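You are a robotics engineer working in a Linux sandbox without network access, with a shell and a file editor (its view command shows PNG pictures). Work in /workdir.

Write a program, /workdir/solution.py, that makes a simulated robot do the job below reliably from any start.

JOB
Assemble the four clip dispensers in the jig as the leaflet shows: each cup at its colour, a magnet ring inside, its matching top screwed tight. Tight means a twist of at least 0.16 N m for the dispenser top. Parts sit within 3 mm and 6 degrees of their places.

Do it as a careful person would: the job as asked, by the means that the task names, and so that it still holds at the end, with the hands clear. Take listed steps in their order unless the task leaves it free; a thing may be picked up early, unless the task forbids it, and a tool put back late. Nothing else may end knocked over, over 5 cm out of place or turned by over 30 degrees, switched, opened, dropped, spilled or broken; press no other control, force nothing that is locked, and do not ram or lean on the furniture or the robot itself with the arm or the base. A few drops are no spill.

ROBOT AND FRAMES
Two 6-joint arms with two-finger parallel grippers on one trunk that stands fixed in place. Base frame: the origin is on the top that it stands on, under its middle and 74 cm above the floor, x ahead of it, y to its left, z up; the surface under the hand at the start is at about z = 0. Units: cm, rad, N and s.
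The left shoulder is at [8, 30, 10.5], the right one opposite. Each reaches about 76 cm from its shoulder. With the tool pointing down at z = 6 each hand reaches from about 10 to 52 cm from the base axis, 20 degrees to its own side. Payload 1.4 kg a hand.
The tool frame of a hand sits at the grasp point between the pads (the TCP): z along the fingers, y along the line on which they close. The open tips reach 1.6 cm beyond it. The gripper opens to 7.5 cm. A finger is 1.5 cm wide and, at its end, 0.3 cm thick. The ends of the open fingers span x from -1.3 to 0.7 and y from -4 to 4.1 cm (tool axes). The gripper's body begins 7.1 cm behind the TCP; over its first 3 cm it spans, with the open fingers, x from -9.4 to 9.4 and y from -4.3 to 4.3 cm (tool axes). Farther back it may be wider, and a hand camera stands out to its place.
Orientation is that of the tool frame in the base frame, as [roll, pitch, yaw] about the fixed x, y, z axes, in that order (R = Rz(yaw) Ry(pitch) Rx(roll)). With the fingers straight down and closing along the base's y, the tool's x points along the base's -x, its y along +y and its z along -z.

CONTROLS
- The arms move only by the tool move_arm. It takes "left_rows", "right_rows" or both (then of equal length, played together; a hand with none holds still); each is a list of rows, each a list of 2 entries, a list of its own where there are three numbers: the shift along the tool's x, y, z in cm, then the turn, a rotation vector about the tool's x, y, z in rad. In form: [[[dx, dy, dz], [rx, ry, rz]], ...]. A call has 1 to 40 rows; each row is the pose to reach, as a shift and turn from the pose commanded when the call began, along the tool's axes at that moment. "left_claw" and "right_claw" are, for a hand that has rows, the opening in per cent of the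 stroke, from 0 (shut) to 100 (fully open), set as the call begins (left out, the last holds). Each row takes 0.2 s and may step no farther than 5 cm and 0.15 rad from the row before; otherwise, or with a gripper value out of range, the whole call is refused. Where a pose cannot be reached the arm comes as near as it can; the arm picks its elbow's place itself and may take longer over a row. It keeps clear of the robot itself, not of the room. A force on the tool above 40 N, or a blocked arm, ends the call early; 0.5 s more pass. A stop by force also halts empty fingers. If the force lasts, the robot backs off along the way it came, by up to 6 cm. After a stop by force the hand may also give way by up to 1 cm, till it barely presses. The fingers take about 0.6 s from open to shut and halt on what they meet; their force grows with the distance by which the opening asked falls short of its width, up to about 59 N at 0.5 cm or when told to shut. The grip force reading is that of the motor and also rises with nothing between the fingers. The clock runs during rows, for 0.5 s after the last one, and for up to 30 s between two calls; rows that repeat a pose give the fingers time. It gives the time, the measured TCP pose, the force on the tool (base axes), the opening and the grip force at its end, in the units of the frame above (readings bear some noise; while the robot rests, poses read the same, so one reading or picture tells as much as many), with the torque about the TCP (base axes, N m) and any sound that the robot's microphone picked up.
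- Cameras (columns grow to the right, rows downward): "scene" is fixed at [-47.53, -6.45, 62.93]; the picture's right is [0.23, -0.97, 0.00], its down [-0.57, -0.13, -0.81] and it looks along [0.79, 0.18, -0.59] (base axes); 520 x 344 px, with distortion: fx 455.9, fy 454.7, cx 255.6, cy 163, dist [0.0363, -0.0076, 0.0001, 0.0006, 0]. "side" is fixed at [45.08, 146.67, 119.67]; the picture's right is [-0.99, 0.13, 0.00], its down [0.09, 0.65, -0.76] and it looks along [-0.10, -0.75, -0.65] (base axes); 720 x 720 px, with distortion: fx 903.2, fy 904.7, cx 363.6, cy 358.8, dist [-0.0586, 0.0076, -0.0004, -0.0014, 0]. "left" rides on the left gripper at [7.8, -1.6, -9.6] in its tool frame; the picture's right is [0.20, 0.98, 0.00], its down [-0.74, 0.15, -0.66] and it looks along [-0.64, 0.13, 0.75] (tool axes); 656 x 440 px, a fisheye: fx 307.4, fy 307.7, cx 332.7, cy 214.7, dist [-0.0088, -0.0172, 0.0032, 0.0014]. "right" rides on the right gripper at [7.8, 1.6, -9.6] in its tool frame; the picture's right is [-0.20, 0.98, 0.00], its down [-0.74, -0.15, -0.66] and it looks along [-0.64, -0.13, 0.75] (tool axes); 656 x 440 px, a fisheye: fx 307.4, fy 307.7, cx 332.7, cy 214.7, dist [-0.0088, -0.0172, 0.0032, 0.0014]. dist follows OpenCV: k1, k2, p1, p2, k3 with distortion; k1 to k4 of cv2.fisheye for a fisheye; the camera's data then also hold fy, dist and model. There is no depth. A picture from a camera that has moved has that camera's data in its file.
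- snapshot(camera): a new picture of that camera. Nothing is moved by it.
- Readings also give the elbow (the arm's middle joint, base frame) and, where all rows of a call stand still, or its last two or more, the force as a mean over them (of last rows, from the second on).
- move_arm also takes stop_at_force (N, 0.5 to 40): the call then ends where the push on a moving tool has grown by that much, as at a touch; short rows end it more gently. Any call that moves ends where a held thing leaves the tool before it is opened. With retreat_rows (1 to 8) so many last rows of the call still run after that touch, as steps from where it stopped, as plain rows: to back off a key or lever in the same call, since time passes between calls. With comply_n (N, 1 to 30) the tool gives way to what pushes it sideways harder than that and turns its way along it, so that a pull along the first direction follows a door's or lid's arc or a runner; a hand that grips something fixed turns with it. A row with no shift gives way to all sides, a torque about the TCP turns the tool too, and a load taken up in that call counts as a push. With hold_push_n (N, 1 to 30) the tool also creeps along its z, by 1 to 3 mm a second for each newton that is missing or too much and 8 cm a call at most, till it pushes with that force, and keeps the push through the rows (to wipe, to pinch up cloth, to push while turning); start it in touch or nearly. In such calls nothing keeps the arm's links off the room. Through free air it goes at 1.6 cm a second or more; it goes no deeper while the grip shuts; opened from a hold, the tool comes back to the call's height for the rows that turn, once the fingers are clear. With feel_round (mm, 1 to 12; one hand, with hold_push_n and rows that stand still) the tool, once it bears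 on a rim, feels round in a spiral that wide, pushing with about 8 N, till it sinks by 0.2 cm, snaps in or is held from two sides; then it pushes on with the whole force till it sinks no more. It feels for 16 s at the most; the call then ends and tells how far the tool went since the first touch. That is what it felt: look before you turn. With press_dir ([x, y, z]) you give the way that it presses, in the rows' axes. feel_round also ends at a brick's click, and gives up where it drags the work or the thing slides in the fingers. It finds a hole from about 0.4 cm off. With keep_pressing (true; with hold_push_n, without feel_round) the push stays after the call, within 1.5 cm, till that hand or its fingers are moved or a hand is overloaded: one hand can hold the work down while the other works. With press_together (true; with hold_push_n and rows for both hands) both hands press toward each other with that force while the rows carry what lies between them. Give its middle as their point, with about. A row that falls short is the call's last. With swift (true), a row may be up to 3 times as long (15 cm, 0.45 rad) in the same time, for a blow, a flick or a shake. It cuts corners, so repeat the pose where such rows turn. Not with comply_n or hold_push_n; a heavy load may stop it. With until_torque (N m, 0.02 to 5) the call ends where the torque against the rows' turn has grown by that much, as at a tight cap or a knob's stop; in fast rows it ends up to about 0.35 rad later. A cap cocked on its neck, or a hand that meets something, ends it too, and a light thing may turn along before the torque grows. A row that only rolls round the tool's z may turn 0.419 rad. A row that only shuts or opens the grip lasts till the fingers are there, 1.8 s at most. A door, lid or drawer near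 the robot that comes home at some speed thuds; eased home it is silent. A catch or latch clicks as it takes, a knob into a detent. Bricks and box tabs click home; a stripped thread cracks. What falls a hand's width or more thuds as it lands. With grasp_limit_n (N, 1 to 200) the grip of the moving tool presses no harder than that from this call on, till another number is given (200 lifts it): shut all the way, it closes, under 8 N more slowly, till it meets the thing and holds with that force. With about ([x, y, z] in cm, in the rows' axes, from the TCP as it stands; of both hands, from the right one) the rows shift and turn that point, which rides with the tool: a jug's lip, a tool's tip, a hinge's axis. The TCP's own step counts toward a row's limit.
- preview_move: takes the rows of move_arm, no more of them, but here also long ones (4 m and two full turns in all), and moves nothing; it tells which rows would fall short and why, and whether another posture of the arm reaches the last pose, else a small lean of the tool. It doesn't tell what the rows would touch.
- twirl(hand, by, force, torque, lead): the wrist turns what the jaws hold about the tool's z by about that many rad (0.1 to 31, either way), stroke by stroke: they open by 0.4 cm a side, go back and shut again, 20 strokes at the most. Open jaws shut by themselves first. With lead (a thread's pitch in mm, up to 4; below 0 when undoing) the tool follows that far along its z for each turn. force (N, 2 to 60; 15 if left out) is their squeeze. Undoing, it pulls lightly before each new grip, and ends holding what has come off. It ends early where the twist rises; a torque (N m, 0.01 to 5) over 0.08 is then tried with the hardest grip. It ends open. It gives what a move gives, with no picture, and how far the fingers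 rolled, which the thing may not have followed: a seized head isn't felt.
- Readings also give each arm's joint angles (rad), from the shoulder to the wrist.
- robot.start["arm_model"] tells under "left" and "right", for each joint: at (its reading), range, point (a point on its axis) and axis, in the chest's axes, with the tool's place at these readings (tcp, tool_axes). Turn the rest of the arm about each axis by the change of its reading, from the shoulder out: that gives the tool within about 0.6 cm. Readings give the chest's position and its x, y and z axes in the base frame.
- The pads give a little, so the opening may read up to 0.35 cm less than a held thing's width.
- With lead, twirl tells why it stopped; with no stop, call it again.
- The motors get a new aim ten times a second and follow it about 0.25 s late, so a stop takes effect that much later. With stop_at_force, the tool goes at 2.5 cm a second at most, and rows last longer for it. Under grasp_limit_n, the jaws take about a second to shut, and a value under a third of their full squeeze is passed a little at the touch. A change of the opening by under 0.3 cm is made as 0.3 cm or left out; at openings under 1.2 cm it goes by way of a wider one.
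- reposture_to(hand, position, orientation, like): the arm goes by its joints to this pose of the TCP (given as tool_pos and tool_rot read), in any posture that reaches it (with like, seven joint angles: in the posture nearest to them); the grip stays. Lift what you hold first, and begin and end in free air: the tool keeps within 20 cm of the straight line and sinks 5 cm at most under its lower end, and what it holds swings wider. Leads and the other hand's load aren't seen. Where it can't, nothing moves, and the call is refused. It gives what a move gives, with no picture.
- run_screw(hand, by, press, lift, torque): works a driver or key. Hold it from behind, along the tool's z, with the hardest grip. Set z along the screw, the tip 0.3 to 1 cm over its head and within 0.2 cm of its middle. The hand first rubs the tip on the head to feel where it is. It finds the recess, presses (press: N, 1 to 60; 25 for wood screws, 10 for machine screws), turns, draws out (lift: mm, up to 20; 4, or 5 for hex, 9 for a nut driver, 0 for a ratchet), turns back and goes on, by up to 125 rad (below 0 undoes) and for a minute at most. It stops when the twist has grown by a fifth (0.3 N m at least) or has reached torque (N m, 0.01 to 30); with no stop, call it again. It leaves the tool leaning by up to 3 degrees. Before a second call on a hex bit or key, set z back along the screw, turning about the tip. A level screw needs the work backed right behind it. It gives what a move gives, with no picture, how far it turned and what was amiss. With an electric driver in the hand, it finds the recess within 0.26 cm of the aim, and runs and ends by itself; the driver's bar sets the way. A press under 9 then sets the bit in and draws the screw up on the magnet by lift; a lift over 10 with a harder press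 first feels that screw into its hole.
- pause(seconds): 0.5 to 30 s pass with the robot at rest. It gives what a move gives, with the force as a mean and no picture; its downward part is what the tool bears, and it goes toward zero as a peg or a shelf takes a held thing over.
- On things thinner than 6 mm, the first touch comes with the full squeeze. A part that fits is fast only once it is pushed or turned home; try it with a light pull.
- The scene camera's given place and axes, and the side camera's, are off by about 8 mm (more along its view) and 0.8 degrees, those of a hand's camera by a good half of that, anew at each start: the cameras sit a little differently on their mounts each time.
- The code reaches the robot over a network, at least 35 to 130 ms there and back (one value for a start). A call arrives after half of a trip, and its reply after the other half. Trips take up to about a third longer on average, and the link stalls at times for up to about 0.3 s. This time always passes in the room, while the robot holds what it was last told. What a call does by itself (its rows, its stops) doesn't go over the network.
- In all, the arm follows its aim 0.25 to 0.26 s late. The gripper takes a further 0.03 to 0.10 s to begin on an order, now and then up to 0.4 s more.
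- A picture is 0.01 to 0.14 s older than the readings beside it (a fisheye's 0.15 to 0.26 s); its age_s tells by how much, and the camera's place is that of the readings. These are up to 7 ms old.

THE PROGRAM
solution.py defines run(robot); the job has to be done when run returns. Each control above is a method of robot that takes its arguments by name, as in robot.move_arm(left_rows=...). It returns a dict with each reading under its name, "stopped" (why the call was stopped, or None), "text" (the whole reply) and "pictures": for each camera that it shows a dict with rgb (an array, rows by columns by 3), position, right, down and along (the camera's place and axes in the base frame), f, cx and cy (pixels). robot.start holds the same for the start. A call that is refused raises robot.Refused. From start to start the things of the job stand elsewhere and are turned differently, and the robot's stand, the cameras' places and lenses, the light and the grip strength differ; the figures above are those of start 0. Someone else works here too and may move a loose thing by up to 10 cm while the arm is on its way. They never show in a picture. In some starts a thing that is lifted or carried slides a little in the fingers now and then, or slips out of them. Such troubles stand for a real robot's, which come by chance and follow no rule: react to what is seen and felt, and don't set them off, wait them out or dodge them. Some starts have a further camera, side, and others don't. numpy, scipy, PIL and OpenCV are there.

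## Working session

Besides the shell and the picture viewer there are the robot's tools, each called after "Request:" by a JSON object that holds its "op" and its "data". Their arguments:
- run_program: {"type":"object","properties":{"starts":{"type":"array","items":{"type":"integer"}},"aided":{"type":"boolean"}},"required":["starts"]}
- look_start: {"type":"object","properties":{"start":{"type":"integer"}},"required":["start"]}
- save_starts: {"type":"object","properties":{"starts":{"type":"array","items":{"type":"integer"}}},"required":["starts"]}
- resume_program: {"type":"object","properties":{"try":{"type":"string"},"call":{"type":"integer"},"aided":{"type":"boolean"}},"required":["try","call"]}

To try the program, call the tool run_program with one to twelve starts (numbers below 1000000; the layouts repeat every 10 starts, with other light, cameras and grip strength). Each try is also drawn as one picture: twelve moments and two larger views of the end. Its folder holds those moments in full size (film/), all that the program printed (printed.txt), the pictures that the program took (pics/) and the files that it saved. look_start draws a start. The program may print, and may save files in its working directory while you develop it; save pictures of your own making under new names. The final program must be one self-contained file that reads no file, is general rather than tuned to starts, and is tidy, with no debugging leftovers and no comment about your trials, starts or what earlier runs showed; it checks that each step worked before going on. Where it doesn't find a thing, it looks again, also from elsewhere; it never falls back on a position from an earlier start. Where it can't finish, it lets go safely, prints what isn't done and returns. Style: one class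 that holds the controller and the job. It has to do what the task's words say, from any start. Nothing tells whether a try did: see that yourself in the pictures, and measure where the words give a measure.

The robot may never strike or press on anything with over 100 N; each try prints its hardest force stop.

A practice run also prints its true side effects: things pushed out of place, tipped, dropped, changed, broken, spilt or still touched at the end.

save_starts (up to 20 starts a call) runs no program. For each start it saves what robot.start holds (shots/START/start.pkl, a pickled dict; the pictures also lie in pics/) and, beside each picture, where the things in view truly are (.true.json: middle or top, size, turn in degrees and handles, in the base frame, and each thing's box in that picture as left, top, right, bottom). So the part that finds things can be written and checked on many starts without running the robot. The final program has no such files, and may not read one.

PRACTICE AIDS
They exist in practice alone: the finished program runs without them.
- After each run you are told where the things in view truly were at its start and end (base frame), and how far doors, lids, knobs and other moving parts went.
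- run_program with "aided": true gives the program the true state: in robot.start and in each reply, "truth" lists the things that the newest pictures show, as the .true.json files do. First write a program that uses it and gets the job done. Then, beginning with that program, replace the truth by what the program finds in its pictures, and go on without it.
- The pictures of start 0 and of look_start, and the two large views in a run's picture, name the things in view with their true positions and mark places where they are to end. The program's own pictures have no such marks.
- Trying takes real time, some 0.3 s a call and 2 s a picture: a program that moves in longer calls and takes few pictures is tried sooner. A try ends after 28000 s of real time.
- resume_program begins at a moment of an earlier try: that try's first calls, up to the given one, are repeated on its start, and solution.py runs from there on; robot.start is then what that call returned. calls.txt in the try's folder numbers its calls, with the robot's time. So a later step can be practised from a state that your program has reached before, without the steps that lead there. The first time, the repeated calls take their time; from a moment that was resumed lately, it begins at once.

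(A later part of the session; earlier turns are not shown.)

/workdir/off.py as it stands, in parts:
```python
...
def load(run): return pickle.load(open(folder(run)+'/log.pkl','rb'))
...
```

Request:
{"op": "run_program", "data": {"starts": [4010,5121,6232,7343,8454,9565,10676,11787,12898,13909,14013,15128]}}

```text
start 4010: the program ran to its end; ended at 963 s after 486 calls; force stops 0; side effects: none; picture: runs/037_start4010/film.png
truly, at the start (base frame, cm): dispenser cup middle [54.8, 43.9, 2.9], turned -146.0 degrees; magnet ring middle [33.9, 27.8, 0.5], turned -45.0 degrees; dispenser cup middle [57.8, 16.5, 2.9], turned -124.0 degrees; magnet ring middle [36.9, 21.8, 0.5], turned -67.0 degrees; dispenser cup middle [54.1, 28.0, 2.9], turned -101.0 degrees; magnet ring middle [32.5, 17.2, 0.5], turned -36.0 degrees; dispenser cup middle [51.4, 37.3, 2.9], turned -143.0 degrees; magnet ring middle [26.3, 11.0, 0.5], turned -23.0 degrees; dispenser top middle [9.4, -17.6, 1.0], turned -80.0 degrees; dispenser top middle [15.2, 11.4, 1.0], turned -75.0 degrees; dispenser top middle [13.4, -2.5, 1.0], turned -46.0 degrees; dispenser top middle [19.4, -7.2, 1.0], turned -23.0 degrees; leaflet middle [56.6, -8.8, 13.3], turned -136.0 degrees; postal box lid flap middle [55.8, 58.6, 0.2], turned to 0.0 degrees (shut 90.0, open 0.0); postal box left lid wing middle [69.4, 56.9, 0.2], turned to 0.0 degrees (shut 90.0, open 0.0); postal box lid middle [61.9, 64.7, 0.2], turned to 0.0 degrees (shut 90.0, open 0.0)
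truly, at the end (base frame, cm): dispenser cup middle [46.3, 19.4, 3.8], turned 134.0 degrees; magnet ring middle [46.3, 19.4, 6.8], turned -90.0 degrees; dispenser cup middle [39.9, 13.1, 3.8], turned -136.0 degrees; magnet ring middle [33.6, 6.7, 6.8], turned -98.0 degrees; dispenser cup middle [33.6, 6.7, 3.8], turned -136.0 degrees; magnet ring middle [27.3, 0.4, 6.8], turned -57.0 degrees; dispenser cup middle [27.2, 0.4, 3.8], turned 135.0 degrees; magnet ring middle [40.0, 13.0, 6.8], turned -26.0 degrees; dispenser top middle [46.3, 19.4, 6.7], turned -74.0 degrees; dispenser top middle [39.9, 13.1, 6.7], turned -123.0 degrees; dispenser top middle [33.6, 6.7, 6.7], turned -79.0 degrees; dispenser top middle [27.2, 0.4, 6.7], turned -62.0 degrees; green lead middle [-17.1, -33.6, 0.2]; postal box lid flap middle [55.8, 58.6, 0.2], turned to 0.0 degrees (shut 90.0, open 0.0)
truly, parts that move: postal box lid flap turns from 90 (shut) to 0 (open) degrees: 0 at the start, 0 to 0 on the way, 0 at the end; postal box left lid wing turns from 90 (shut) to 0 (open) degrees: 0 at the start, 0 to 0 on the way, 0 at the end; postal box lid turns from 90 (shut) to 0 (open) degrees: 0 at the start, 0 to 0 on the way, 0 at the end; postal box right lid wing turns from 90 (shut) to 0 (open) degrees: 0 at the start, 0 to 0 on the way, 0 at the end
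All four dispensers are assembled.

start 5121: the program ran to its end; ended at 978 s after 488 calls; force stops 0; side effects: none; picture: runs/037_start5121/film.png
truly, at the start (base frame, cm): dispenser cup middle [45.2, 40.4, 2.9], turned -113.0 degrees; magnet ring middle [25.8, 29.9, 0.5], turned -57.0 degrees; dispenser cup middle [54.6, 15.8, 2.9], turned -147.0 degrees; magnet ring middle [31.5, 21.4, 0.5], turned -76.0 degrees; dispenser cup middle [64.3, 37.3, 2.9], turned -154.0 degrees; magnet ring middle [28.5, 16.1, 0.5], turned -60.0 degrees; dispenser cup middle [51.7, 28.4, 2.9], turned -124.0 degrees; magnet ring middle [19.4, 3.0, 0.5], turned -23.0 degrees; dispenser top middle [25.3, -17.3, 1.0], turned -12.0 degrees; dispenser top middle [12.4, 0.4, 1.0], turned -32.0 degrees; dispenser top middle [18.8, -5.9, 1.0], turned -69.0 degrees; dispenser top middle [8.1, -9.8, 1.0], turned -39.0 degrees; postal box lid flap middle [55.8, 58.6, 0.2], turned to 0.0 degrees (shut 90.0, open 0.0); leaflet middle [58.0, -4.2, 13.3], turned -139.0 degrees; postal box lid middle [61.9, 64.7, 0.2], turned to 0.0 degrees (shut 90.0, open 0.0)
truly, at the end (base frame, cm): dispenser cup middle [46.3, 19.4, 3.8], turned -136.0 degrees; magnet ring middle [27.2, 0.4, 6.8], turned -121.0 degrees; dispenser cup middle [39.9, 13.1, 3.8], turned 134.0 degrees; magnet ring middle [46.4, 19.4, 6.8], turned -105.0 degrees; dispenser cup middle [33.6, 6.7, 3.8], turned 134.0 degrees; magnet ring middle [40.0, 13.1, 6.8], turned -76.0 degrees; dispenser cup middle [27.2, 0.3, 3.8], turned -136.0 degrees; magnet ring middle [33.6, 6.7, 6.8], turned -17.0 degrees; dispenser top middle [46.3, 19.4, 6.7], turned -23.0 degrees; dispenser top middle [39.9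, 13.1, 6.7], turned -66.0 degrees; dispenser top middle [33.6, 6.7, 6.7], turned -95.0 degrees; dispenser top middle [27.2, 0.3, 6.7], turned -49.0 degrees; green lead middle [-17.1, -33.6, 0.2]; postal box lid flap middle [55.8, 58.6, 0.2], turned to 0.0 degrees (shut 90.0, open 0.0)
truly, parts that move: postal box lid flap turns from 90 (shut) to 0 (open) degrees: 0 at the start, 0 to 0 on the way, 0 at the end; postal box lid turns from 90 (shut) to 0 (open) degrees: 0 at the start, 0 to 0 on the way, 0 at the end; postal box left lid wing turns from 90 (shut) to 0 (open) degrees: 0 at the start, 0 to 0 on the way, 0 at the end; postal box right lid wing turns from 90 (shut) to 0 (open) degrees: 0 at the start, 0 to 0 on the way, 0 at the end; postal box back wall turns from 90 (shut) to 0 (open) degrees: -0 at the start, -0 to -0 on the way, -0 at the end; postal box left back ear turns from 90 (shut) to 0 (open) degrees: 0 at the start, 0 to 0 on the way, 0 at the end
All four dispensers are assembled.

start 6232: the program ran to its end; ended at 979 s after 503 calls; force stops 0; side effects: none; picture: runs/037_start6232/film.png
truly, at the start (base frame, cm): dispenser cup middle [54.5, 43.5, 2.9], turned -119.0 degrees; magnet ring middle [41.6, 29.3, 0.5], turned -16.0 degrees; dispenser cup middle [54.3, 27.9, 2.9], turned -153.0 degrees; magnet ring middle [33.7, 20.4, 0.5], turned -46.0 degrees; dispenser cup middle [64.4, 27.0, 2.9], turned -149.0 degrees; magnet ring middle [26.2, 16.5, 0.5], turned -32.0 degrees; dispenser cup middle [34.4, 32.7, 2.9], turned -138.0 degrees; magnet ring middle [18.9, 6.9, 0.5], turned -69.0 degrees; dispenser top middle [24.9, -21.7, 1.0], turned -33.0 degrees; dispenser top middle [9.9, 8.8, 1.0],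 turned -72.0 degrees; dispenser top middle [18.3, -14.1, 1.0], turned -64.0 degrees; dispenser top middle [14.6, -2.7, 1.0], turned -42.0 degrees; leaflet middle [52.7, -0.2, 13.3], turned -128.0 degrees; postal box lid flap middle [55.8, 58.6, 0.2], turned to 0.0 degrees (shut 90.0, open 0.0); postal box left lid wing middle [69.4, 56.9, 0.2], turned to 0.0 degrees (shut 90.0, open 0.0); postal box lid middle [61.9, 64.7, 0.2], turned to 0.0 degrees (shut 90.0, open 0.0)
truly, at the end (base frame, cm): dispenser cup middle [46.3, 19.4, 3.8], turned -136.0 degrees; magnet ring middle [46.3, 19.4, 6.8], turned -60.0 degrees; dispenser cup middle [40.0, 13.1, 3.8], turned 134.0 degrees; magnet ring middle [27.2, 0.4, 6.8], turned -73.0 degrees; dispenser cup middle [33.6, 6.7, 3.8], turned -136.0 degrees; magnet ring middle [39.9, 13.1, 6.8], turned -45.0 degrees; dispenser cup middle [27.2, 0.3, 3.8], turned 135.0 degrees; magnet ring middle [33.6, 6.7, 6.8], turned -56.0 degrees; dispenser top middle [46.3, 19.4, 6.7], turned -40.0 degrees; dispenser top middle [40.0, 13.1, 6.7], turned -104.0 degrees; dispenser top middle [33.6, 6.7, 6.7], turned -100.0 degrees; dispenser top middle [27.2, 0.3, 6.7], turned -75.0 degrees; postal box lid flap middle [55.8, 58.6, 0.2], turned to 0.0 degrees (shut 90.0, open 0.0); leaflet middle [52.7, -0.2, 13.3], turned -128.0 degrees
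truly, parts that move: postal box lid flap turns from 90 (shut) to 0 (open) degrees: 0 at the start, 0 to 0 on the way, 0 at the end; postal box left lid wing turns from 90 (shut) to 0 (open) degrees: 0 at the start, 0 to 0 on the way, 0 at the end; postal box lid turns from 90 (shut) to 0 (open) degrees: 0 at the start, 0 to 0 on the way, 0 at the end; postal box right lid wing turns from 90 (shut) to 0 (open) degrees: 0 at the start, 0 to 0 on the way, 0 at the end; postal box left back ear turns from 90 (shut) to 0 (open) degrees: 0 at the start, 0 to 0 on the way, 0 at the end
All four dispensers are assembled.

start 7343: the program ran to its end; ended at 1095 s after 558 calls; force stops 0; side effects: none; picture: runs/037_start7343/film.png
truly, at the start (base frame, cm): dispenser cup middle [57.1, 43.9, 2.9], turned -147.0 degrees; magnet ring middle [23.4, 24.2, 0.5], turned -9.0 degrees; dispenser cup middle [55.1, 29.5, 2.9], turned -155.0 degrees; magnet ring middle [32.1, 20.1, 0.5], turned -46.0 degrees; dispenser cup middle [70.8, 22.8, 2.9], turned -121.0 degrees; magnet ring middle [35.5, 24.3, 0.5], turned -55.0 degrees; dispenser cup middle [37.9, 40.1, 2.9], turned -98.0 degrees; magnet ring middle [17.9, 2.3, 0.5], turned -52.0 degrees; dispenser top middle [26.5, -18.8, 1.0], turned -8.0 degrees; dispenser top middle [6.6, 9.3, 1.0], turned -64.0 degrees; dispenser top middle [17.0, -12.4, 1.0], turned -70.0 degrees; dispenser top middle [9.7, -17.1, 1.0], turned -54.0 degrees; leaflet middle [53.7, -2.9, 13.3], turned -154.0 degrees; postal box lid flap middle [55.8, 58.6, 0.2], turned to 0.0 degrees (shut 90.0, open 0.0); postal box left lid wing middle [69.4, 56.9, 0.2], turned to 0.0 degrees (shut 90.0, open 0.0); postal box lid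 middle [61.9, 64.7, 0.2], turned to 0.0 degrees (shut 90.0, open 0.0)
truly, at the end (base frame, cm): dispenser cup middle [46.3, 19.4, 3.8], turned 135.0 degrees; magnet ring middle [39.9, 13.1, 6.8], turned -55.0 degrees; dispenser cup middle [39.9, 13.1, 3.8], turned 134.0 degrees; magnet ring middle [27.2, 0.3, 6.8], turned -72.0 degrees; dispenser cup middle [33.6, 6.7, 3.8], turned -136.0 degrees; magnet ring middle [33.6, 6.7, 6.8], turned -107.0 degrees; dispenser cup middle [27.2, 0.3, 3.8], turned -136.0 degrees; magnet ring middle [46.4, 19.4, 6.8], turned -32.0 degrees; dispenser top middle [46.3, 19.4, 6.7], turned -52.0 degrees; dispenser top middle [39.9, 13.1, 6.7], turned -109.0 degrees; dispenser top middle [33.6, 6.7, 6.7], turned -105.0 degrees; dispenser top middle [27.2, 0.3, 6.7], turned -47.0 degrees; green lead middle [-17.1, -33.6, 0.2]; postal box lid flap middle [55.8, 58.6, 0.2], turned to 0.0 degrees (shut 90.0, open 0.0)
truly, parts that move: postal box lid flap turns from 90 (shut) to 0 (open) degrees: 0 at the start, 0 to 0 on the way, 0 at the end; postal box left lid wing turns from 90 (shut) to 0 (open) degrees: 0 at the start, 0 to 0 on the way, 0 at the end; postal box lid turns from 90 (shut) to 0 (open) degrees: 0 at the start, 0 to 0 on the way, 0 at the end; postal box right lid wing turns from 90 (shut) to 0 (open) degrees: 0 at the start, 0 to 0 on the way, 0 at the end; postal box left back ear turns from 90 (shut) to 0 (open) degrees: 0 at the start, 0 to 0 on the way, 0 at the end
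All four dispensers are assembled.

start 8454: the program ran to its end; ended at 966 s after 477 calls; force stops 0; side effects: none; picture: runs/037_start8454/film.png
truly, at the start (base frame, cm): dispenser cup middle [46.1, 43.6, 2.9], turned -113.0 degrees; magnet ring middle [42.2, 30.4, 0.5], turned -35.0 degrees; dispenser cup middle [58.7, 19.9, 2.9], turned -152.0 degrees; magnet ring middle [35.9, 26.2, 0.5], turned -16.0 degrees; dispenser cup middle [53.9, 27.7, 2.9], turned -130.0 degrees; magnet ring middle [30.2, 18.5, 0.5], turned -31.0 degrees; dispenser cup middle [48.9, 33.8, 2.9], turned -117.0 degrees; magnet ring middle [23.7, 10.2, 0.5], turned -13.0 degrees; dispenser top middle [16.8, -21.4, 1.0], turned -32.0 degrees; dispenser top middle [10.5, 1.9, 1.0], turned -56.0 degrees; dispenser top middle [33.0, -10.8, 1.0], turned -53.0 degrees; dispenser top middle [17.1, -2.5, 1.0], turned -77.0 degrees; leaflet middle [63.8, 1.6, 13.3], turned -137.0 degrees; postal box lid flap middle [55.8, 58.6, 0.2], turned to 0.0 degrees (shut 90.0, open 0.0); postal box left lid wing middle [69.4, 56.9, 0.2], turned to 0.0 degrees (shut 90.0, open 0.0); postal box lid middle [61.9, 64.7, 0.2], turned to 0.0 degrees (shut 90.0, open 0.0)
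truly, at the end (base frame, cm): dispenser cup middle [46.3, 19.5, 3.8], turned -136.0 degrees; magnet ring middle [46.4, 19.4, 6.8], turned -81.0 degrees; dispenser cup middle [40.0, 13.1, 3.8], turned -136.0 degrees; magnet ring middle [40.0, 13.1, 6.8], turned -58.0 degrees; dispenser cup middle [33.6, 6.7, 3.8], turned 134.0 degrees; magnet ring middle [33.6, 6.7, 6.8], turned -56.0 degrees; dispenser cup middle [27.2, 0.3, 3.8], turned -136.0 degrees; magnet ring middle [27.2, 0.4, 6.8], turned -15.0 degrees; dispenser top middle [46.3, 19.5, 6.7], turned -4.0 degrees; dispenser top middle [40.0, 13.1, 6.7], turned -87.0 degrees; dispenser top middle [33.6, 6.7, 6.7], turned -139.0 degrees; dispenser top middle [27.2, 0.3, 6.7], turned -66.0 degrees; green lead middle [-17.1, -33.6, 0.2]; postal box lid flap middle [55.8, 58.6, 0.2], turned to 0.0 degrees (shut 90.0, open 0.0)
truly, parts that move: postal box lid flap turns from 90 (shut) to 0 (open) degrees: 0 at the start, 0 to 0 on the way, 0 at the end; postal box left lid wing turns from 90 (shut) to 0 (open) degrees: 0 at the start, 0 to 0 on the way, 0 at the end; postal box lid turns from 90 (shut) to 0 (open) degrees: 0 at the start, 0 to 0 on the way, 0 at the end; postal box right lid wing turns from 90 (shut) to 0 (open) degrees: 0 at the start, 0 to 0 on the way, 0 at the end
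All four dispensers are assembled.

start 9565: the program ran to its end; ended at 1020 s after 501 calls; force stops 0; side effects: none; picture: runs/037_start9565/film.png
truly, at the start (base frame, cm): dispenser cup middle [56.4, 41.5, 2.9], turned -175.0 degrees; magnet ring middle [42.7, 30.2, 0.5], turned -19.0 degrees; dispenser cup middle [61.6, 25.2, 2.9], turned -133.0 degrees; magnet ring middle [28.8, 20.3, 0.5], turned -70.0 degrees; dispenser cup middle [53.2, 26.8, 2.9], turned -155.0 degrees; magnet ring middle [34.9, 24.5, 0.5], turned -66.0 degrees; dispenser cup middle [49.2, 33.2, 2.9], turned -133.0 degrees; magnet ring middle [26.5, 11.0, 0.5], turned -16.0 degrees; dispenser top middle [27.7, -18.3, 1.0], turned -40.0 degrees; dispenser top middle [12.4, 8.4, 1.0], turned -56.0 degrees; dispenser top middle [22.1, -7.6, 1.0], turned -20.0 degrees; dispenser top middle [10.4, -6.3, 1.0], turned -58.0 degrees; leaflet middle [53.1, -3.4, 13.3], turned -131.0 degrees; postal box lid flap middle [55.8, 58.6, 0.2], turned to 0.0 degrees (shut 90.0, open 0.0); postal box left lid wing middle [69.4, 56.9, 0.2], turned to 0.0 degrees (shut 90.0, open 0.0); postal box lid middle [61.9, 64.7, 0.2], turned to 0.0 degrees (shut 90.0, open 0.0)
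truly, at the end (base frame, cm): dispenser cup middle [46.3, 19.4, 3.8], turned 135.0 degrees; magnet ring middle [39.9, 13.1, 6.8], turned -66.0 degrees; dispenser cup middle [40.0, 13.1, 3.8], turned -135.0 degrees; magnet ring middle [33.6, 6.7, 6.8], turned -70.0 degrees; dispenser cup middle [33.6, 6.7, 3.8], turned 134.0 degrees; magnet ring middle [46.3, 19.4, 6.8], turned -102.0 degrees; dispenser cup middle [27.3, 0.3, 3.8], turned 135.0 degrees; magnet ring middle [27.3, 0.3, 6.8], turned -18.0 degrees; dispenser top middle [46.3, 19.4, 6.7], turned -31.0 degrees; dispenser top middle [40.0, 13.1, 6.7], turned -94.0 degrees; dispenser top middle [33.6, 6.7, 6.7], turned -155.0 degrees; dispenser top middle [27.3, 0.3, 6.7], turned -69.0 degrees; green lead middle [-17.1, -33.6, 0.2]; postal box lid flap middle [55.8, 58.6, 0.2], turned to 0.0 degrees (shut 90.0, open 0.0)
truly, parts that move: postal box lid flap turns from 90 (shut) to 0 (open) degrees: 0 at the start, 0 to 0 on the way, 0 at the end; postal box left lid wing turns from 90 (shut) to 0 (open) degrees: 0 at the start, 0 to 0 on the way, 0 at the end; postal box lid turns from 90 (shut) to 0 (open) degrees: 0 at the start, 0 to 0 on the way, 0 at the end; postal box right lid wing turns from 90 (shut) to 0 (open) degrees: 0 at the start, 0 to 0 on the way, 0 at the end; postal box left back ear turns from 90 (shut) to 0 (open) degrees: 0 at the start, 0 to 0 on the way, 0 at the end
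All four dispensers are assembled.

start 10676: the program ran to its end; ended at 1096 s after 576 calls; force stops 0; side effects: none; picture: runs/037_start10676/film.png
truly, at the start (base frame, cm): dispenser cup middle [57.5, 40.1, 2.9], turned -176.0 degrees; magnet ring middle [38.2, 25.1, 0.5], turned -13.0 degrees; dispenser cup middle [54.8, 28.1, 2.9], turned -170.0 degrees; magnet ring middle [31.1, 16.9, 0.5], turned -45.0 degrees; dispenser cup middle [65.3, 32.5, 2.9], turned -132.0 degrees; magnet ring middle [29.0, 22.8, 0.5], turned -59.0 degrees; dispenser cup middle [39.3, 35.0, 2.9], turned -117.0 degrees; magnet ring middle [20.3, 8.3, 0.5], turned -11.0 degrees; dispenser top middle [20.4, -25.8, 1.0], turned -77.0 degrees; dispenser top middle [15.6, 2.4, 1.0], turned -13.0 degrees; dispenser top middle [29.2, -9.0, 1.0], turned -60.0 degrees; dispenser top middle [6.5, 9.5, 1.0], turned -34.0 degrees; leaflet middle [60.9, 2.2, 13.3], turned -149.0 degrees; postal box lid flap middle [55.8, 58.6, 0.2], turned to 0.0 degrees (shut 90.0, open 0.0); postal box left lid wing middle [69.4, 56.9, 0.2], turned to 0.0 degrees (shut 90.0, open 0.0); postal box lid middle [61.9, 64.7, 0.2], turned to 0.0 degrees (shut 90.0, open 0.0)
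truly, at the end (base frame, cm): dispenser cup middle [46.3, 19.4, 3.8], turned 134.0 degrees; magnet ring middle [39.9, 13.1, 6.8], turned -52.0 degrees; dispenser cup middle [39.9, 13.1, 3.8], turned 134.0 degrees; magnet ring middle [27.2, 0.3, 6.8], turned -63.0 degrees; dispenser cup middle [33.6, 6.7, 3.8], turned -136.0 degrees; magnet ring middle [33.6, 6.7, 6.8], turned -92.0 degrees; dispenser cup middle [27.2, 0.3, 3.8], turned -136.0 degrees; magnet ring middle [46.3, 19.4, 6.8], turned -1.0 degrees; dispenser top middle [46.3, 19.4, 6.7], turned -58.0 degrees; dispenser top middle [39.9, 13.1, 6.7], turned -54.0 degrees; dispenser top middle [33.6, 6.7, 6.7], turned -113.0 degrees; dispenser top middle [27.2, 0.3, 6.7], turned -102.0 degrees; green lead middle [-17.1, -33.6, 0.2]; postal box lid flap middle [55.8, 58.6, 0.2], turned to 0.0 degrees (shut 90.0, open 0.0)
truly, parts that move: postal box lid flap turns from 90 (shut) to 0 (open) degrees: 0 at the start, 0 to 0 on the way, 0 at the end; postal box left lid wing turns from 90 (shut) to 0 (open) degrees: 0 at the start, 0 to 0 on the way, 0 at the end; postal box lid turns from 90 (shut) to 0 (open) degrees: 0 at the start, 0 to 0 on the way, 0 at the end; postal box right lid wing turns from 90 (shut) to 0 (open) degrees: 0 at the start, 0 to 0 on the way, 0 at the end; postal box left back ear turns from 90 (shut) to 0 (open) degrees: 0 at the start, 0 to 0 on the way, 0 at the end
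All four dispensers are assembled.

start 11787: the program ran to its end; ended at 1062 s after 533 calls; force stops 0; side effects: none; picture: runs/037_start11787/film.png
truly, at the start (base frame, cm): dispenser cup middle [41.1, 41.1, 2.9], turned 179.0 degrees; magnet ring middle [34.4, 26.5, 0.5], turned -51.0 degrees; dispenser cup middle [54.1, 27.1, 2.9], turned -164.0 degrees; magnet ring middle [34.9, 19.6, 0.5], turned -54.0 degrees; dispenser cup middle [65.4, 34.3, 2.9], turned -99.0 degrees; magnet ring middle [26.9, 15.3, 0.5], turned -23.0 degrees; dispenser cup middle [45.5, 32.7, 2.9], turned -166.0 degrees; magnet ring middle [17.7, 19.3, 0.5], turned -64.0 degrees; dispenser top middle [15.8, -17.8, 1.0], turned -21.0 degrees; dispenser top middle [13.3, 2.8, 1.0], turned -16.0 degrees; dispenser top middle [30.2, -8.8, 1.0], turned -62.0 degrees; dispenser top middle [9.1, -10.3, 1.0], turned -41.0 degrees; leaflet middle [55.9, -5.7, 13.3], turned -140.0 degrees; postal box lid flap middle [55.8, 58.6, 0.2], turned to 0.0 degrees (shut 90.0, open 0.0); postal box left lid wing middle [69.4, 56.9, 0.2], turned to 0.0 degrees (shut 90.0, open 0.0); postal box lid middle [61.9, 64.7, 0.2], turned to 0.0 degrees (shut 90.0, open 0.0)
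truly, at the end (base frame, cm): dispenser cup middle [46.3, 19.4, 3.8], turned 134.0 degrees; magnet ring middle [40.0, 13.0, 6.8], turned -91.0 degrees; dispenser cup middle [39.9, 13.1, 3.8], turned 134.0 degrees; magnet ring middle [33.6, 6.7, 6.8], turned -84.0 degrees; dispenser cup middle [33.6, 6.7, 3.8], turned -136.0 degrees; magnet ring middle [46.3, 19.4, 6.8], turned -34.0 degrees; dispenser cup middle [27.2, 0.3, 3.8], turned 134.0 degrees; magnet ring middle [27.3, 0.4, 6.8], turned -116.0 degrees; dispenser top middle [46.3, 19.4, 6.7], turned 1.0 degrees; dispenser top middle [39.9, 13.1, 6.7], turned -53.0 degrees; dispenser top middle [33.6, 6.7, 6.7], turned -9.0 degrees; dispenser top middle [27.2, 0.3, 6.7], turned -52.0 degrees; green lead middle [-17.1, -33.6, 0.2]; postal box lid flap middle [55.8, 58.6, 0.2], turned to 0.0 degrees (shut 90.0, open 0.0)
truly, parts that move: postal box lid flap turns from 90 (shut) to 0 (open) degrees: 0 at the start, 0 to 0 on the way, 0 at the end; postal box left lid wing turns from 90 (shut) to 0 (open) degrees: 0 at the start, 0 to 0 on the way, 0 at the end; postal box lid turns from 90 (shut) to 0 (open) degrees: 0 at the start, 0 to 0 on the way, 0 at the end; postal box right lid wing turns from 90 (shut) to 0 (open) degrees: 0 at the start, 0 to 0 on the way, 0 at the end; postal box left back ear turns from 90 (shut) to 0 (open) degrees: 0 at the start, 0 to 0 on the way, 0 at the end
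All four dispensers are assembled.

start 12898: the program ran to its end; ended at 1057 s after 529 calls; force stops 0; side effects: none; picture: runs/037_start12898/film.png
truly, at the start (base frame, cm): dispenser cup middle [47.6, 46.6, 2.9], turned -141.0 degrees; magnet ring middle [43.5, 28.1, 0.5], turned -46.0 degrees; dispenser cup middle [56.9, 27.4, 2.9], turned -166.0 degrees; magnet ring middle [30.9, 16.5, 0.5], turned -40.0 degrees; dispenser cup middle [65.1, 36.9, 2.9], turned -159.0 degrees; magnet ring middle [25.9, 12.8, 0.5], turned -56.0 degrees; dispenser cup middle [41.4, 34.9, 2.9], turned -106.0 degrees; magnet ring middle [17.9, 14.1, 0.5], turned -14.0 degrees; dispenser top middle [10.1, -17.7, 1.0], turned -55.0 degrees; dispenser top middle [7.5, 9.6, 1.0], turned -40.0 degrees; dispenser top middle [16.7, 0.8, 1.0], turned -25.0 degrees; dispenser top middle [7.8, -6.8, 1.0], turned -42.0 degrees; postal box lid flap middle [55.8, 58.6, 0.2], turned to 0.0 degrees (shut 90.0, open 0.0); leaflet middle [56.1, -3.6, 13.3], turned -122.0 degrees; postal box left lid wing middle [69.4, 56.9, 0.2], turned to 0.0 degrees (shut 90.0, open 0.0); postal box lid middle [61.9, 64.7, 0.2], turned to 0.0 degrees (shut 90.0, open 0.0)
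truly, at the end (base frame, cm): dispenser cup middle [46.3, 19.4, 3.8], turned -46.0 degrees; magnet ring middle [27.2, 0.4, 6.8], turned -59.0 degrees; dispenser cup middle [39.9, 13.1, 3.8], turned 134.0 degrees; magnet ring middle [40.0, 13.0, 6.8], turned -55.0 degrees; dispenser cup middle [33.6, 6.7, 3.8], turned 134.0 degrees; magnet ring middle [46.3, 19.4, 6.8], turned -61.0 degrees; dispenser cup middle [27.2, 0.3, 3.8], turned -135.0 degrees; magnet ring middle [33.6, 6.7, 6.8], turned -24.0 degrees; dispenser top middle [46.3, 19.4, 6.7], turned -52.0 degrees; dispenser top middle [39.9, 13.1, 6.7], turned -111.0 degrees; dispenser top middle [33.6, 6.7, 6.7], turned -82.0 degrees; dispenser top middle [27.2, 0.3, 6.7], turned -139.0 degrees; green lead middle [-17.1, -33.6, 0.2]; postal box lid flap middle [55.8, 58.6, 0.2], turned to 0.0 degrees (shut 90.0, open 0.0)
truly, parts that move: postal box lid flap turns from 90 (shut) to 0 (open) degrees: 0 at the start, 0 to 0 on the way, 0 at the end; postal box left lid wing turns from 90 (shut) to 0 (open) degrees: 0 at the start, 0 to 0 on the way, 0 at the end; postal box lid turns from 90 (shut) to 0 (open) degrees: 0 at the start, 0 to 0 on the way, 0 at the end; postal box right lid wing turns from 90 (shut) to 0 (open) degrees: 0 at the start, 0 to 0 on the way, 0 at the end; postal box left back ear turns from 90 (shut) to 0 (open) degrees: 0 at the start, 0 to 0 on the way, 0 at the end
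All four dispensers are assembled.

start 13909: the program ran to its end; ended at 1008 s after 516 calls; force stops 0; side effects: none; picture: runs/037_start13909/film.png
truly, at the start (base frame, cm): dispenser cup middle [42.6, 40.8, 2.9], turned 178.0 degrees; magnet ring middle [41.4, 24.5, 0.5], turned -24.0 degrees; dispenser cup middle [56.3, 24.0, 2.9], turned -120.0 degrees; magnet ring middle [24.5, 21.6, 0.5], turned -34.0 degrees; dispenser cup middle [62.8, 36.4, 2.9], turned -150.0 degrees; magnet ring middle [24.0, 13.7, 0.5], turned -68.0 degrees; dispenser cup middle [49.2, 32.0, 2.9], turned -144.0 degrees; magnet ring middle [19.4, 6.6, 0.5], turned -66.0 degrees; dispenser top middle [17.8, -22.4, 1.0], turned -25.0 degrees; dispenser top middle [13.9, 15.5, 1.0], turned -38.0 degrees; dispenser top middle [22.0, -8.5, 1.0], turned -52.0 degrees; dispenser top middle [10.6, -6.3, 1.0], turned -47.0 degrees; leaflet middle [52.7, -0.5, 13.3], turned -136.0 degrees; postal box lid flap middle [55.8, 58.6, 0.2], turned to 0.0 degrees (shut 90.0, open 0.0); postal box left lid wing middle [69.4, 56.9, 0.2], turned to 0.0 degrees (shut 90.0, open 0.0); postal box lid middle [61.9, 64.7, 0.2], turned to 0.0 degrees (shut 90.0, open 0.0)
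truly, at the end (base frame, cm): dispenser cup middle [46.3, 19.4, 3.8], turned 134.0 degrees; magnet ring middle [27.2, 0.4, 6.8], turned -31.0 degrees; dispenser cup middle [39.9, 13.1, 3.8], turned -135.0 degrees; magnet ring middle [46.4, 19.5, 6.8], turned -52.0 degrees; dispenser cup middle [33.6, 6.7, 3.8], turned 134.0 degrees; magnet ring middle [33.6, 6.7, 6.8], turned -72.0 degrees; dispenser cup middle [27.2, 0.3, 3.8], turned 134.0 degrees; magnet ring middle [40.0, 13.1, 6.8], turned -57.0 degrees; dispenser top middle [46.3, 19.4, 6.7], turned 31.0 degrees; dispenser top middle [39.9, 13.1, 6.7], turned -115.0 degrees; dispenser top middle [33.6, 6.7, 6.7], turned -64.0 degrees; dispenser top middle [27.2, 0.3, 6.7], turned -92.0 degrees; green lead middle [-17.1, -33.6, 0.2]; postal box lid flap middle [55.8, 58.6, 0.2], turned to 0.0 degrees (shut 90.0, open 0.0); leaflet middle [52.7, -0.5, 13.3], turned -136.0 degrees
truly, parts that move: postal box lid flap turns from 90 (shut) to 0 (open) degrees: 0 at the start, 0 to 0 on the way, 0 at the end; postal box left lid wing turns from 90 (shut) to 0 (open) degrees: 0 at the start, 0 to 0 on the way, 0 at the end; postal box lid turns from 90 (shut) to 0 (open) degrees: 0 at the start, 0 to 0 on the way, 0 at the end; postal box right lid wing turns from 90 (shut) to 0 (open) degrees: 0 at the start, 0 to 0 on the way, 0 at the end; postal box left back ear turns from 90 (shut) to 0 (open) degrees: 0 at the start, 0 to 0 on the way, 0 at the end
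All four dispensers are assembled.

start 14013: the program ran to its end; ended at 1068 s after 548 calls; force stops 0; side effects: none; picture: runs/037_start14013/film.png
truly, at the start (base frame, cm): dispenser cup middle [57.1, 43.9, 2.9], turned -147.0 degrees; magnet ring middle [23.4, 24.2, 0.5], turned -9.0 degrees; dispenser cup middle [55.1, 29.5, 2.9], turned -155.0 degrees; magnet ring middle [32.1, 20.1, 0.5], turned -46.0 degrees; dispenser cup middle [70.8, 22.8, 2.9], turned -121.0 degrees; magnet ring middle [35.5, 24.3, 0.5], turned -55.0 degrees; dispenser cup middle [37.9, 40.1, 2.9], turned -98.0 degrees; magnet ring middle [17.9, 2.3, 0.5], turned -52.0 degrees; dispenser top middle [26.5, -18.8, 1.0], turned -8.0 degrees; dispenser top middle [6.6, 9.3, 1.0], turned -64.0 degrees; dispenser top middle [17.0, -12.4, 1.0], turned -70.0 degrees; dispenser top middle [9.7, -17.1, 1.0], turned -54.0 degrees; leaflet middle [53.7, -2.9, 13.3], turned -154.0 degrees; postal box lid flap middle [55.8, 58.6, 0.2], turned to 0.0 degrees (shut 90.0, open 0.0); postal box left lid wing middle [69.4, 56.9, 0.2], turned to 0.0 degrees (shut 90.0, open 0.0); postal box lid middle [61.9, 64.7, 0.2], turned to 0.0 degrees (shut 90.0, open 0.0)
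truly, at the end (base frame, cm): dispenser cup middle [46.3, 19.4, 3.8], turned 134.0 degrees; magnet ring middle [40.0, 13.1, 6.8], turned -49.0 degrees; dispenser cup middle [39.9, 13.1, 3.8], turned 134.0 degrees; magnet ring middle [27.2, 0.4, 6.8], turned -77.0 degrees; dispenser cup middle [33.6, 6.7, 3.8], turned -136.0 degrees; magnet ring middle [33.5, 6.8, 6.8], turned -108.0 degrees; dispenser cup middle [27.2, 0.3, 3.8], turned -136.0 degrees; magnet ring middle [46.3, 19.4, 6.8], turned -47.0 degrees; dispenser top middle [46.3, 19.4, 6.7], turned -52.0 degrees; dispenser top middle [39.9, 13.1, 6.7], turned -132.0 degrees; dispenser top middle [33.6, 6.7, 6.7], turned -104.0 degrees; dispenser top middle [27.2, 0.3, 6.7], turned -49.0 degrees; green lead middle [-17.1, -33.6, 0.2]; postal box lid flap middle [55.8, 58.6, 0.2], turned to 0.0 degrees (shut 90.0, open 0.0)
truly, parts that move: postal box lid flap turns from 90 (shut) to 0 (open) degrees: 0 at the start, 0 to 0 on the way, 0 at the end; postal box left lid wing turns from 90 (shut) to 0 (open) degrees: 0 at the start, 0 to 0 on the way, 0 at the end; postal box lid turns from 90 (shut) to 0 (open) degrees: 0 at the start, 0 to 0 on the way, 0 at the end; postal box right lid wing turns from 90 (shut) to 0 (open) degrees: 0 at the start, 0 to 0 on the way, 0 at the end; postal box left back ear turns from 90 (shut) to 0 (open) degrees: 0 at the start, 0 to 0 on the way, 0 at the end
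All four dispensers are assembled.

start 15128: the program ran to its end; ended at 1113 s after 566 calls; force stops 0; side effects: disp top red is still touched; picture: runs/037_start15128/film.png
truly, at the start (base frame, cm): dispenser cup middle [47.6, 46.6, 2.9], turned -141.0 degrees; magnet ring middle [43.5, 28.1, 0.5], turned -46.0 degrees; dispenser cup middle [56.9, 27.4, 2.9], turned -166.0 degrees; magnet ring middle [30.9, 16.5, 0.5], turned -40.0 degrees; dispenser cup middle [65.1, 36.9, 2.9], turned -159.0 degrees; magnet ring middle [25.9, 12.8, 0.5], turned -56.0 degrees; dispenser cup middle [41.4, 34.9, 2.9], turned -106.0 degrees; magnet ring middle [17.9, 14.1, 0.5], turned -14.0 degrees; dispenser top middle [10.1, -17.7, 1.0], turned -55.0 degrees; dispenser top middle [7.5, 9.6, 1.0], turned -40.0 degrees; dispenser top middle [16.7, 0.8, 1.0], turned -25.0 degrees; dispenser top middle [7.8, -6.8, 1.0], turned -42.0 degrees; postal box lid flap middle [55.8, 58.6, 0.2], turned to 0.0 degrees (shut 90.0, open 0.0); leaflet middle [56.1, -3.6, 13.3], turned -122.0 degrees; postal box left lid wing middle [69.4, 56.9, 0.2], turned to 0.0 degrees (shut 90.0, open 0.0); postal box lid middle [61.9, 64.7, 0.2], turned to 0.0 degrees (shut 90.0, open 0.0)
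truly, at the end (base frame, cm): dispenser cup middle [46.3, 19.5, 3.8], turned 135.0 degrees; dispenser cup middle [39.9, 13.1, 3.8], turned 134.0 degrees; magnet ring middle [39.9, 13.1, 6.8], turned -60.0 degrees; dispenser cup middle [33.6, 6.7, 3.8], turned 134.0 degrees; magnet ring middle [46.3, 19.5, 6.8], turned -61.0 degrees; dispenser cup middle [27.3, 0.3, 3.8], turned -136.0 degrees; magnet ring middle [33.5, 6.7, 6.8], turned -18.0 degrees; dispenser top middle [28.5, 35.5, 14.9], turned -53.0 degrees; dispenser top middle [39.9, 13.1, 6.7], turned -110.0 degrees; dispenser top middle [33.6, 6.7, 6.7], turned -81.0 degrees; dispenser top middle [27.3, 0.3, 6.7], turned -140.0 degrees; postal box lid flap middle [55.8, 58.6, 0.2], turned to 0.0 degrees (shut 90.0, open 0.0); green lead middle [-17.1, -33.6, 0.2]
truly, parts that move: postal box lid flap turns from 90 (shut) to 0 (open) degrees: 0 at the start, 0 to 0 on the way, 0 at the end; postal box left lid wing turns from 90 (shut) to 0 (open) degrees: 0 at the start, 0 to 0 on the way, 0 at the end; postal box lid turns from 90 (shut) to 0 (open) degrees: 0 at the start, 0 to 0 on the way, 0 at the end; postal box right lid wing turns from 90 (shut) to 0 (open) degrees: 0 at the start, 0 to 0 on the way, 0 at the end; postal box left back ear turns from 90 (shut) to 0 (open) degrees: 0 at the start, 0 to 0 on the way, 0 at the end
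Stopped because the left arm has no free way. Not done: the red dispenser's top
```

View /workdir/runs/037_start15128/film.png

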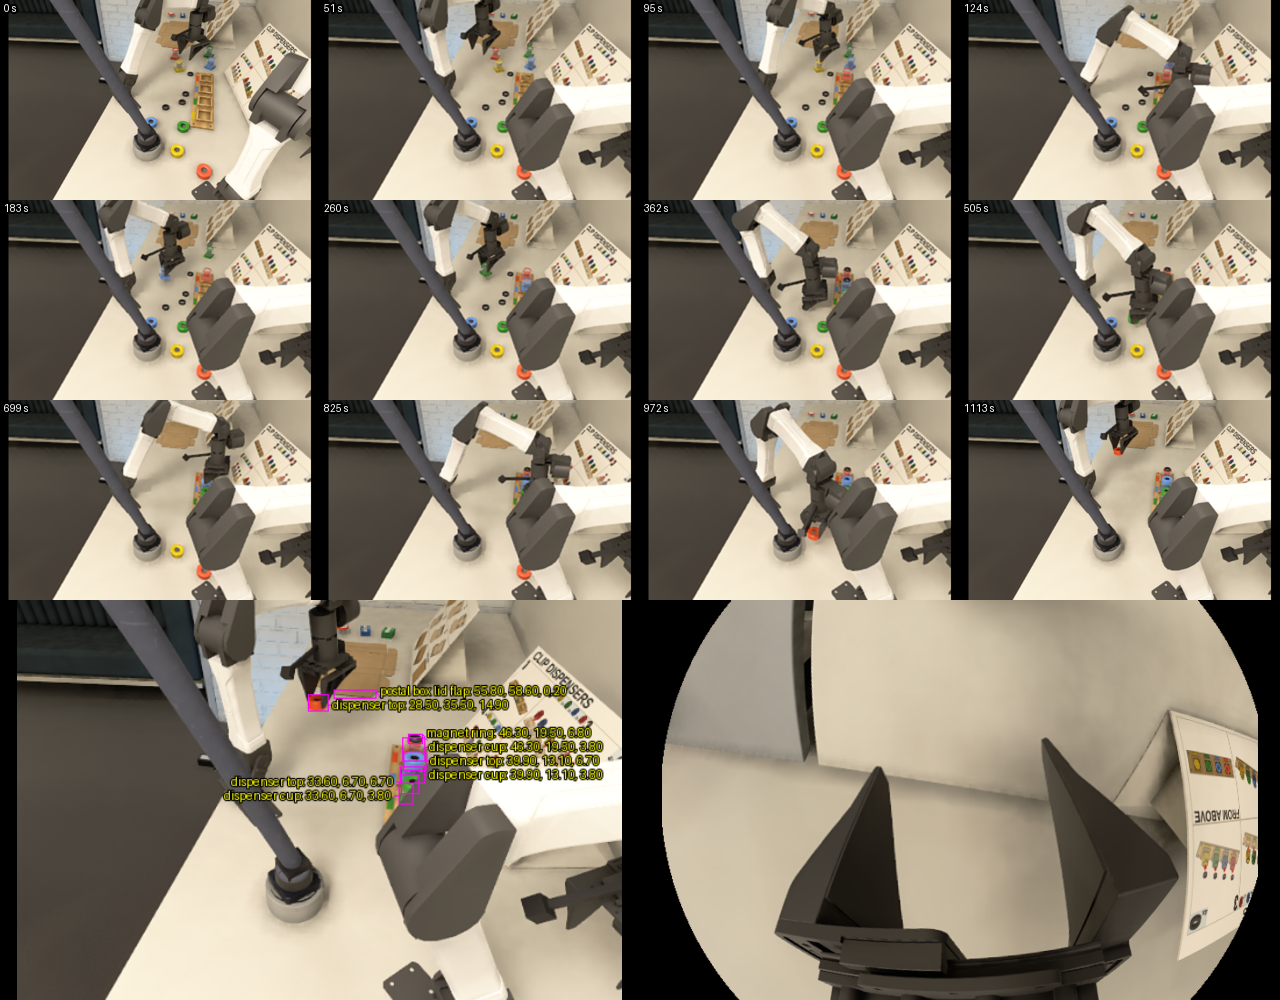

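```bash
cd /workdir; sed -n '425,566p' runs/037_start15128/calls.txt | awk '{printf "%s:%d:%s ", $1,$2,substr($4,1,4)}'; echo; cat src/dev.py; cat mk; cat src/full.py
```

```text
425:813:move 426:816:move 427:819:move 428:821:move 429:824:move 430:825:repo 431:826:move 432:827:move 433:829:move 434:830:move 435:831:move 436:832:move 437:834:move 438:834:snap 439:835:prev 440:835:prev 441:836:prev 442:836:prev 443:845:move 444:846:move 445:846:snap 446:848:move 447:849:repo 448:849:repo 449:850:move 450:853:move 451:853:repo 452:853:snap 453:854:prev 454:855:prev 455:855:prev 456:863:move 457:870:move 458:870:snap 459:873:move 460:873:snap 461:874:move 462:874:snap 463:877:move 464:877:snap 465:878:move 466:881:move 467:881:snap 468:887:move 469:887:snap 470:889:move 471:890:move 472:893:move 473:893:snap 474:900:move 475:909:move 476:912:move 477:912:snap 478:913:repo 479:913:move 480:913:snap 481:922:move 482:925:move 483:931:move 484:931:snap 485:936:move 486:936:snap 487:936:prev 488:943:move 489:950:move 490:950:snap 491:953:move 492:953:snap 493:955:move 494:955:snap 495:957:move 496:959:move 497:959:snap 498:964:repo 499:966:move 500:967:repo 501:967:snap 502:971:repo 503:971:snap 504:976:repo 505:976:snap 506:980:repo 507:980:snap 508:984:repo 509:984:snap 510:989:repo 511:989:snap 512:993:repo 513:993:snap 514:997:repo 515:997:snap 516:1002:repo 517:1002:snap 518:1006:repo 519:1006:snap 520:1010:repo 521:1010:snap 522:1015:repo 523:1015:snap 524:1019:repo 525:1019:snap 526:1023:repo 527:1023:snap 528:1028:repo 529:1028:snap 530:1032:repo 531:1032:snap 532:1036:repo 533:1036:snap 534:1040:repo 535:1040:snap 536:1045:repo 537:1045:snap 538:1049:repo 539:1049:snap 540:1053:repo 541:1053:snap 542:1058:repo 543:1058:snap 544:1062:repo 545:1062:snap 546:1066:repo 547:1066:snap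 548:1071:repo 549:1071:snap 550:1075:repo 551:1075:snap 552:1079:repo 553:1080:snap 554:1084:repo 555:1084:snap 556:1088:repo 557:1088:snap 558:1092:repo 559:1092:snap 560:1097:repo 561:1097:snap 562:1101:repo 563:1101:snap 564:1106:repo 565:1106:snap 566:1113:move 

import pickle, time, traceback
from scipy.spatial.distance import cdist
np.set_printoptions(suppress=True, linewidth=250, precision=2)
deg=np.degrees; DEG=np.array([1,1,1,57.3,57.3,57.3]); REC=[None]; TR=[]
def trace(*a):
    r=REC[0]; line=' '.join([str(r.n if r else '')]+[f'{x:.2f}' if isinstance(x,(float,np.floating)) else str(x) for x in a])
    TR.append(line)
    if r is None: print(line)
class Recorder:
    def __init__(s, robot):
        s._r=robot; s.start=robot.start; s.Refused=robot.Refused; s.log=[('start',{},dict(robot.start))]; s.n=0; s.truth=robot.start.get('truth'); REC[0]=s; s.states={}; TR.clear()
    def __getattr__(s, name):
        def call(**kw):
            t0=time.time(); r=getattr(s._r,name)(**kw); s.n+=1; d=dict(r); d['real']=time.time()-t0
            if name=='preview_move': trace('  preview',r['text'][:60])
            if d.get('pictures'): d['pictures']={k:{**p,'rgb':cv2.imencode('.jpg',p['rgb'],[cv2.IMWRITE_JPEG_QUALITY,95,cv2.IMWRITE_JPEG_SAMPLING_FACTOR,cv2.IMWRITE_JPEG_SAMPLING_FACTOR_444])[1]} for k,p in d['pictures'].items()}
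            s.log.append((name,kw,d))
            if name=='snapshot': s.truth=r.get('truth')
            return r
        return call
    def mark(s,job):
        s.states[s.n]=pickle.dumps({k:v for k,v in vars(job).items() if k not in ('robot','setbacks')}); trace('MARK')
    def save(s):
        pickle.dump(s.log,open('log.pkl','wb')); pickle.dump(s.states,open('states.pkl','wb')); open('trace.txt','w').write('\n'.join(TR)+'\n')
def restored(rec,run,n):
    j=DispenserJob.__new__(DispenserJob); vars(j).update(pickle.loads(pickle.load(open(f'/workdir/runs/{run}/states.pkl','rb'))[n])); j.robot=rec; j.setbacks=(Trouble,rec.Refused,ValueError); rec.n=n
    rec.log[0]=('start',{'n0':n},pickle.load(open(f'/workdir/runs/{run}/log.pkl','rb'))[0][2]); rec.start=rec.log[0][2]
    return fresh(j)
def fresh(j):
    if hasattr(j.jig.outline,'faces'): return j
    j.jig.outline=jig_outline(j.order)
    for p in j.loose+[h.held for h in (j.left,j.right) if h.held]: p.outline=part_outline(p.kind,p.tint); p.trust=0.8
    for (k,s),p in j.placed.items(): p.trust=0.8; p.outline={'cup':band_outline(p.tint) if ('ring',s) in j.placed else neck_outline(p.tint),'ring':eye_outline(30),'top':part_outline('top',p.tint)}[k]
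    for h in (j.left,j.right): h.trusted=h.skew
    j.tried=[]
    return j
def tr(rec,*names):
    if rec.truth: trace('   TRUTH',[(t['name'].split()[-1],t['centre'],t.get('yaw'),t.get('tilt')) for t in rec.truth if 'centre' in t and any(n in t['name'] for n in names) and t['centre'][2]>3.2])
def vs_truth(j,frame,kind):
    r=REC[0]
    if r is None or not r.truth: return ''
    T=upright(36.77,9.89,0,np.radians(45))@inv(j.jig.pose); c=carried(T@frame,(0,0,{'cup':2.9,'ring':.5,'top':1.0}[kind]))
    t=min((t for t in r.truth if kind in t['name']),key=lambda t:norm(c-t['centre']),default=None)
    return '' if t is None else f"true-est {np.array(t['centre'])-c} tilt {t['tilt']}"
def mark(j):
    r=REC[0]
    if r is not None and hasattr(r,'mark'):
        r.mark(j); trace('t',j.reply['t'])
        if r.truth: trace('   TRUTH',' '.join(f"{t['name'].split()[-1][0]}{t['centre']}/{t.get('tilt')}".replace(' ','') for t in r.truth if 'centre' in t and any(n in t['name'] for n in ('dispenser cup','magnet ring','dispenser top')) and (t['centre'][2]>3.2 or t.get('tilt',0)>3)))
#!/bin/bash
cd /workdir/src; cat a_head.py b_ctrl.py c_job.py dev.py $1.py > ../solution.py; python3 -m py_compile ../solution.py
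def run(robot):
    rec=Recorder(robot); t0=time.time(); j=DispenserJob(rec)
    try:
        j.run()
    except Exception:
        trace(traceback.format_exc()[-700:]); print(traceback.format_exc()[-300:])
    finally:
        trace('real',time.time()-t0,'cpu',time.process_time(),'sim',j.reply['t']); rec.save()
```

```bash
cd /workdir && python3 - <<'E'
import glob,cv2,numpy as np,os,json
run='037_start15128'
calls=[l.split() for l in open(f'runs/{run}/calls.txt')]
snaps=[(int(c[0]),float(c[1])) for c in calls if c[3]=='snapshot']
files=[f for f in sorted(glob.glob(f'runs/{run}/pics/*.png')) if not os.path.basename(f).startswith('000')]
ims=[]
for (n,t),f in zip(snaps,files):
    if n in (445,452,458,467,469,473,477,480,484,490,497,501):
        im=cv2.resize(cv2.imread(f),None,fx=.55,fy=.55,interpolation=cv2.INTER_AREA)
        cv2.putText(im,f'{n} {t:.0f}s {f[-9:-4]}',(4,16),0,.55,(0,255,255),2); ims.append(im)
        d=json.load(open(f[:-3]+'json')); print(n,f[-9:-4],d['position'],d['along'])
cv2.imwrite('v/a.png',np.vstack([np.hstack(ims[k:k+4]) for k in (0,4,8)]))
E
./mk full
```

```text
445 _left [14.74, -3.82, 10.29] [-0.2601, -0.9082, -0.3278]
452 _left [14.18, -4.5, 10.83] [-0.2713, -0.9199, -0.2833]
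458 right [6.54, -17.81, 18.06] [0.3412, 0.1802, -0.9226]
467 right [6.06, -18.27, 14.8] [0.3351, 0.2015, -0.9204]
469 right [9.84, -11.57, 15.09] [0.2895, 0.2432, -0.9257]
473 right [10.8, -9.74, 17.81] [0.2828, 0.2389, -0.929]
477 _left [10.49, -1.0, 15.66] [0.2808, -0.7139, -0.6414]
480 _left [10.5, -1.0, 15.66] [0.2811, -0.7138, -0.6414]
484 right [5.73, -21.3, 22.53] [0.4326, 0.549, -0.7152]
490 _left [0.73, -7.73, 15.63] [0.6329, 0.3764, -0.6766]
497 _left [0.8, -7.78, 12.9] [0.6262, 0.3684, -0.6871]
501 _left [0.87, -7.87, 15.12] [0.627, 0.3621, -0.6897]
```

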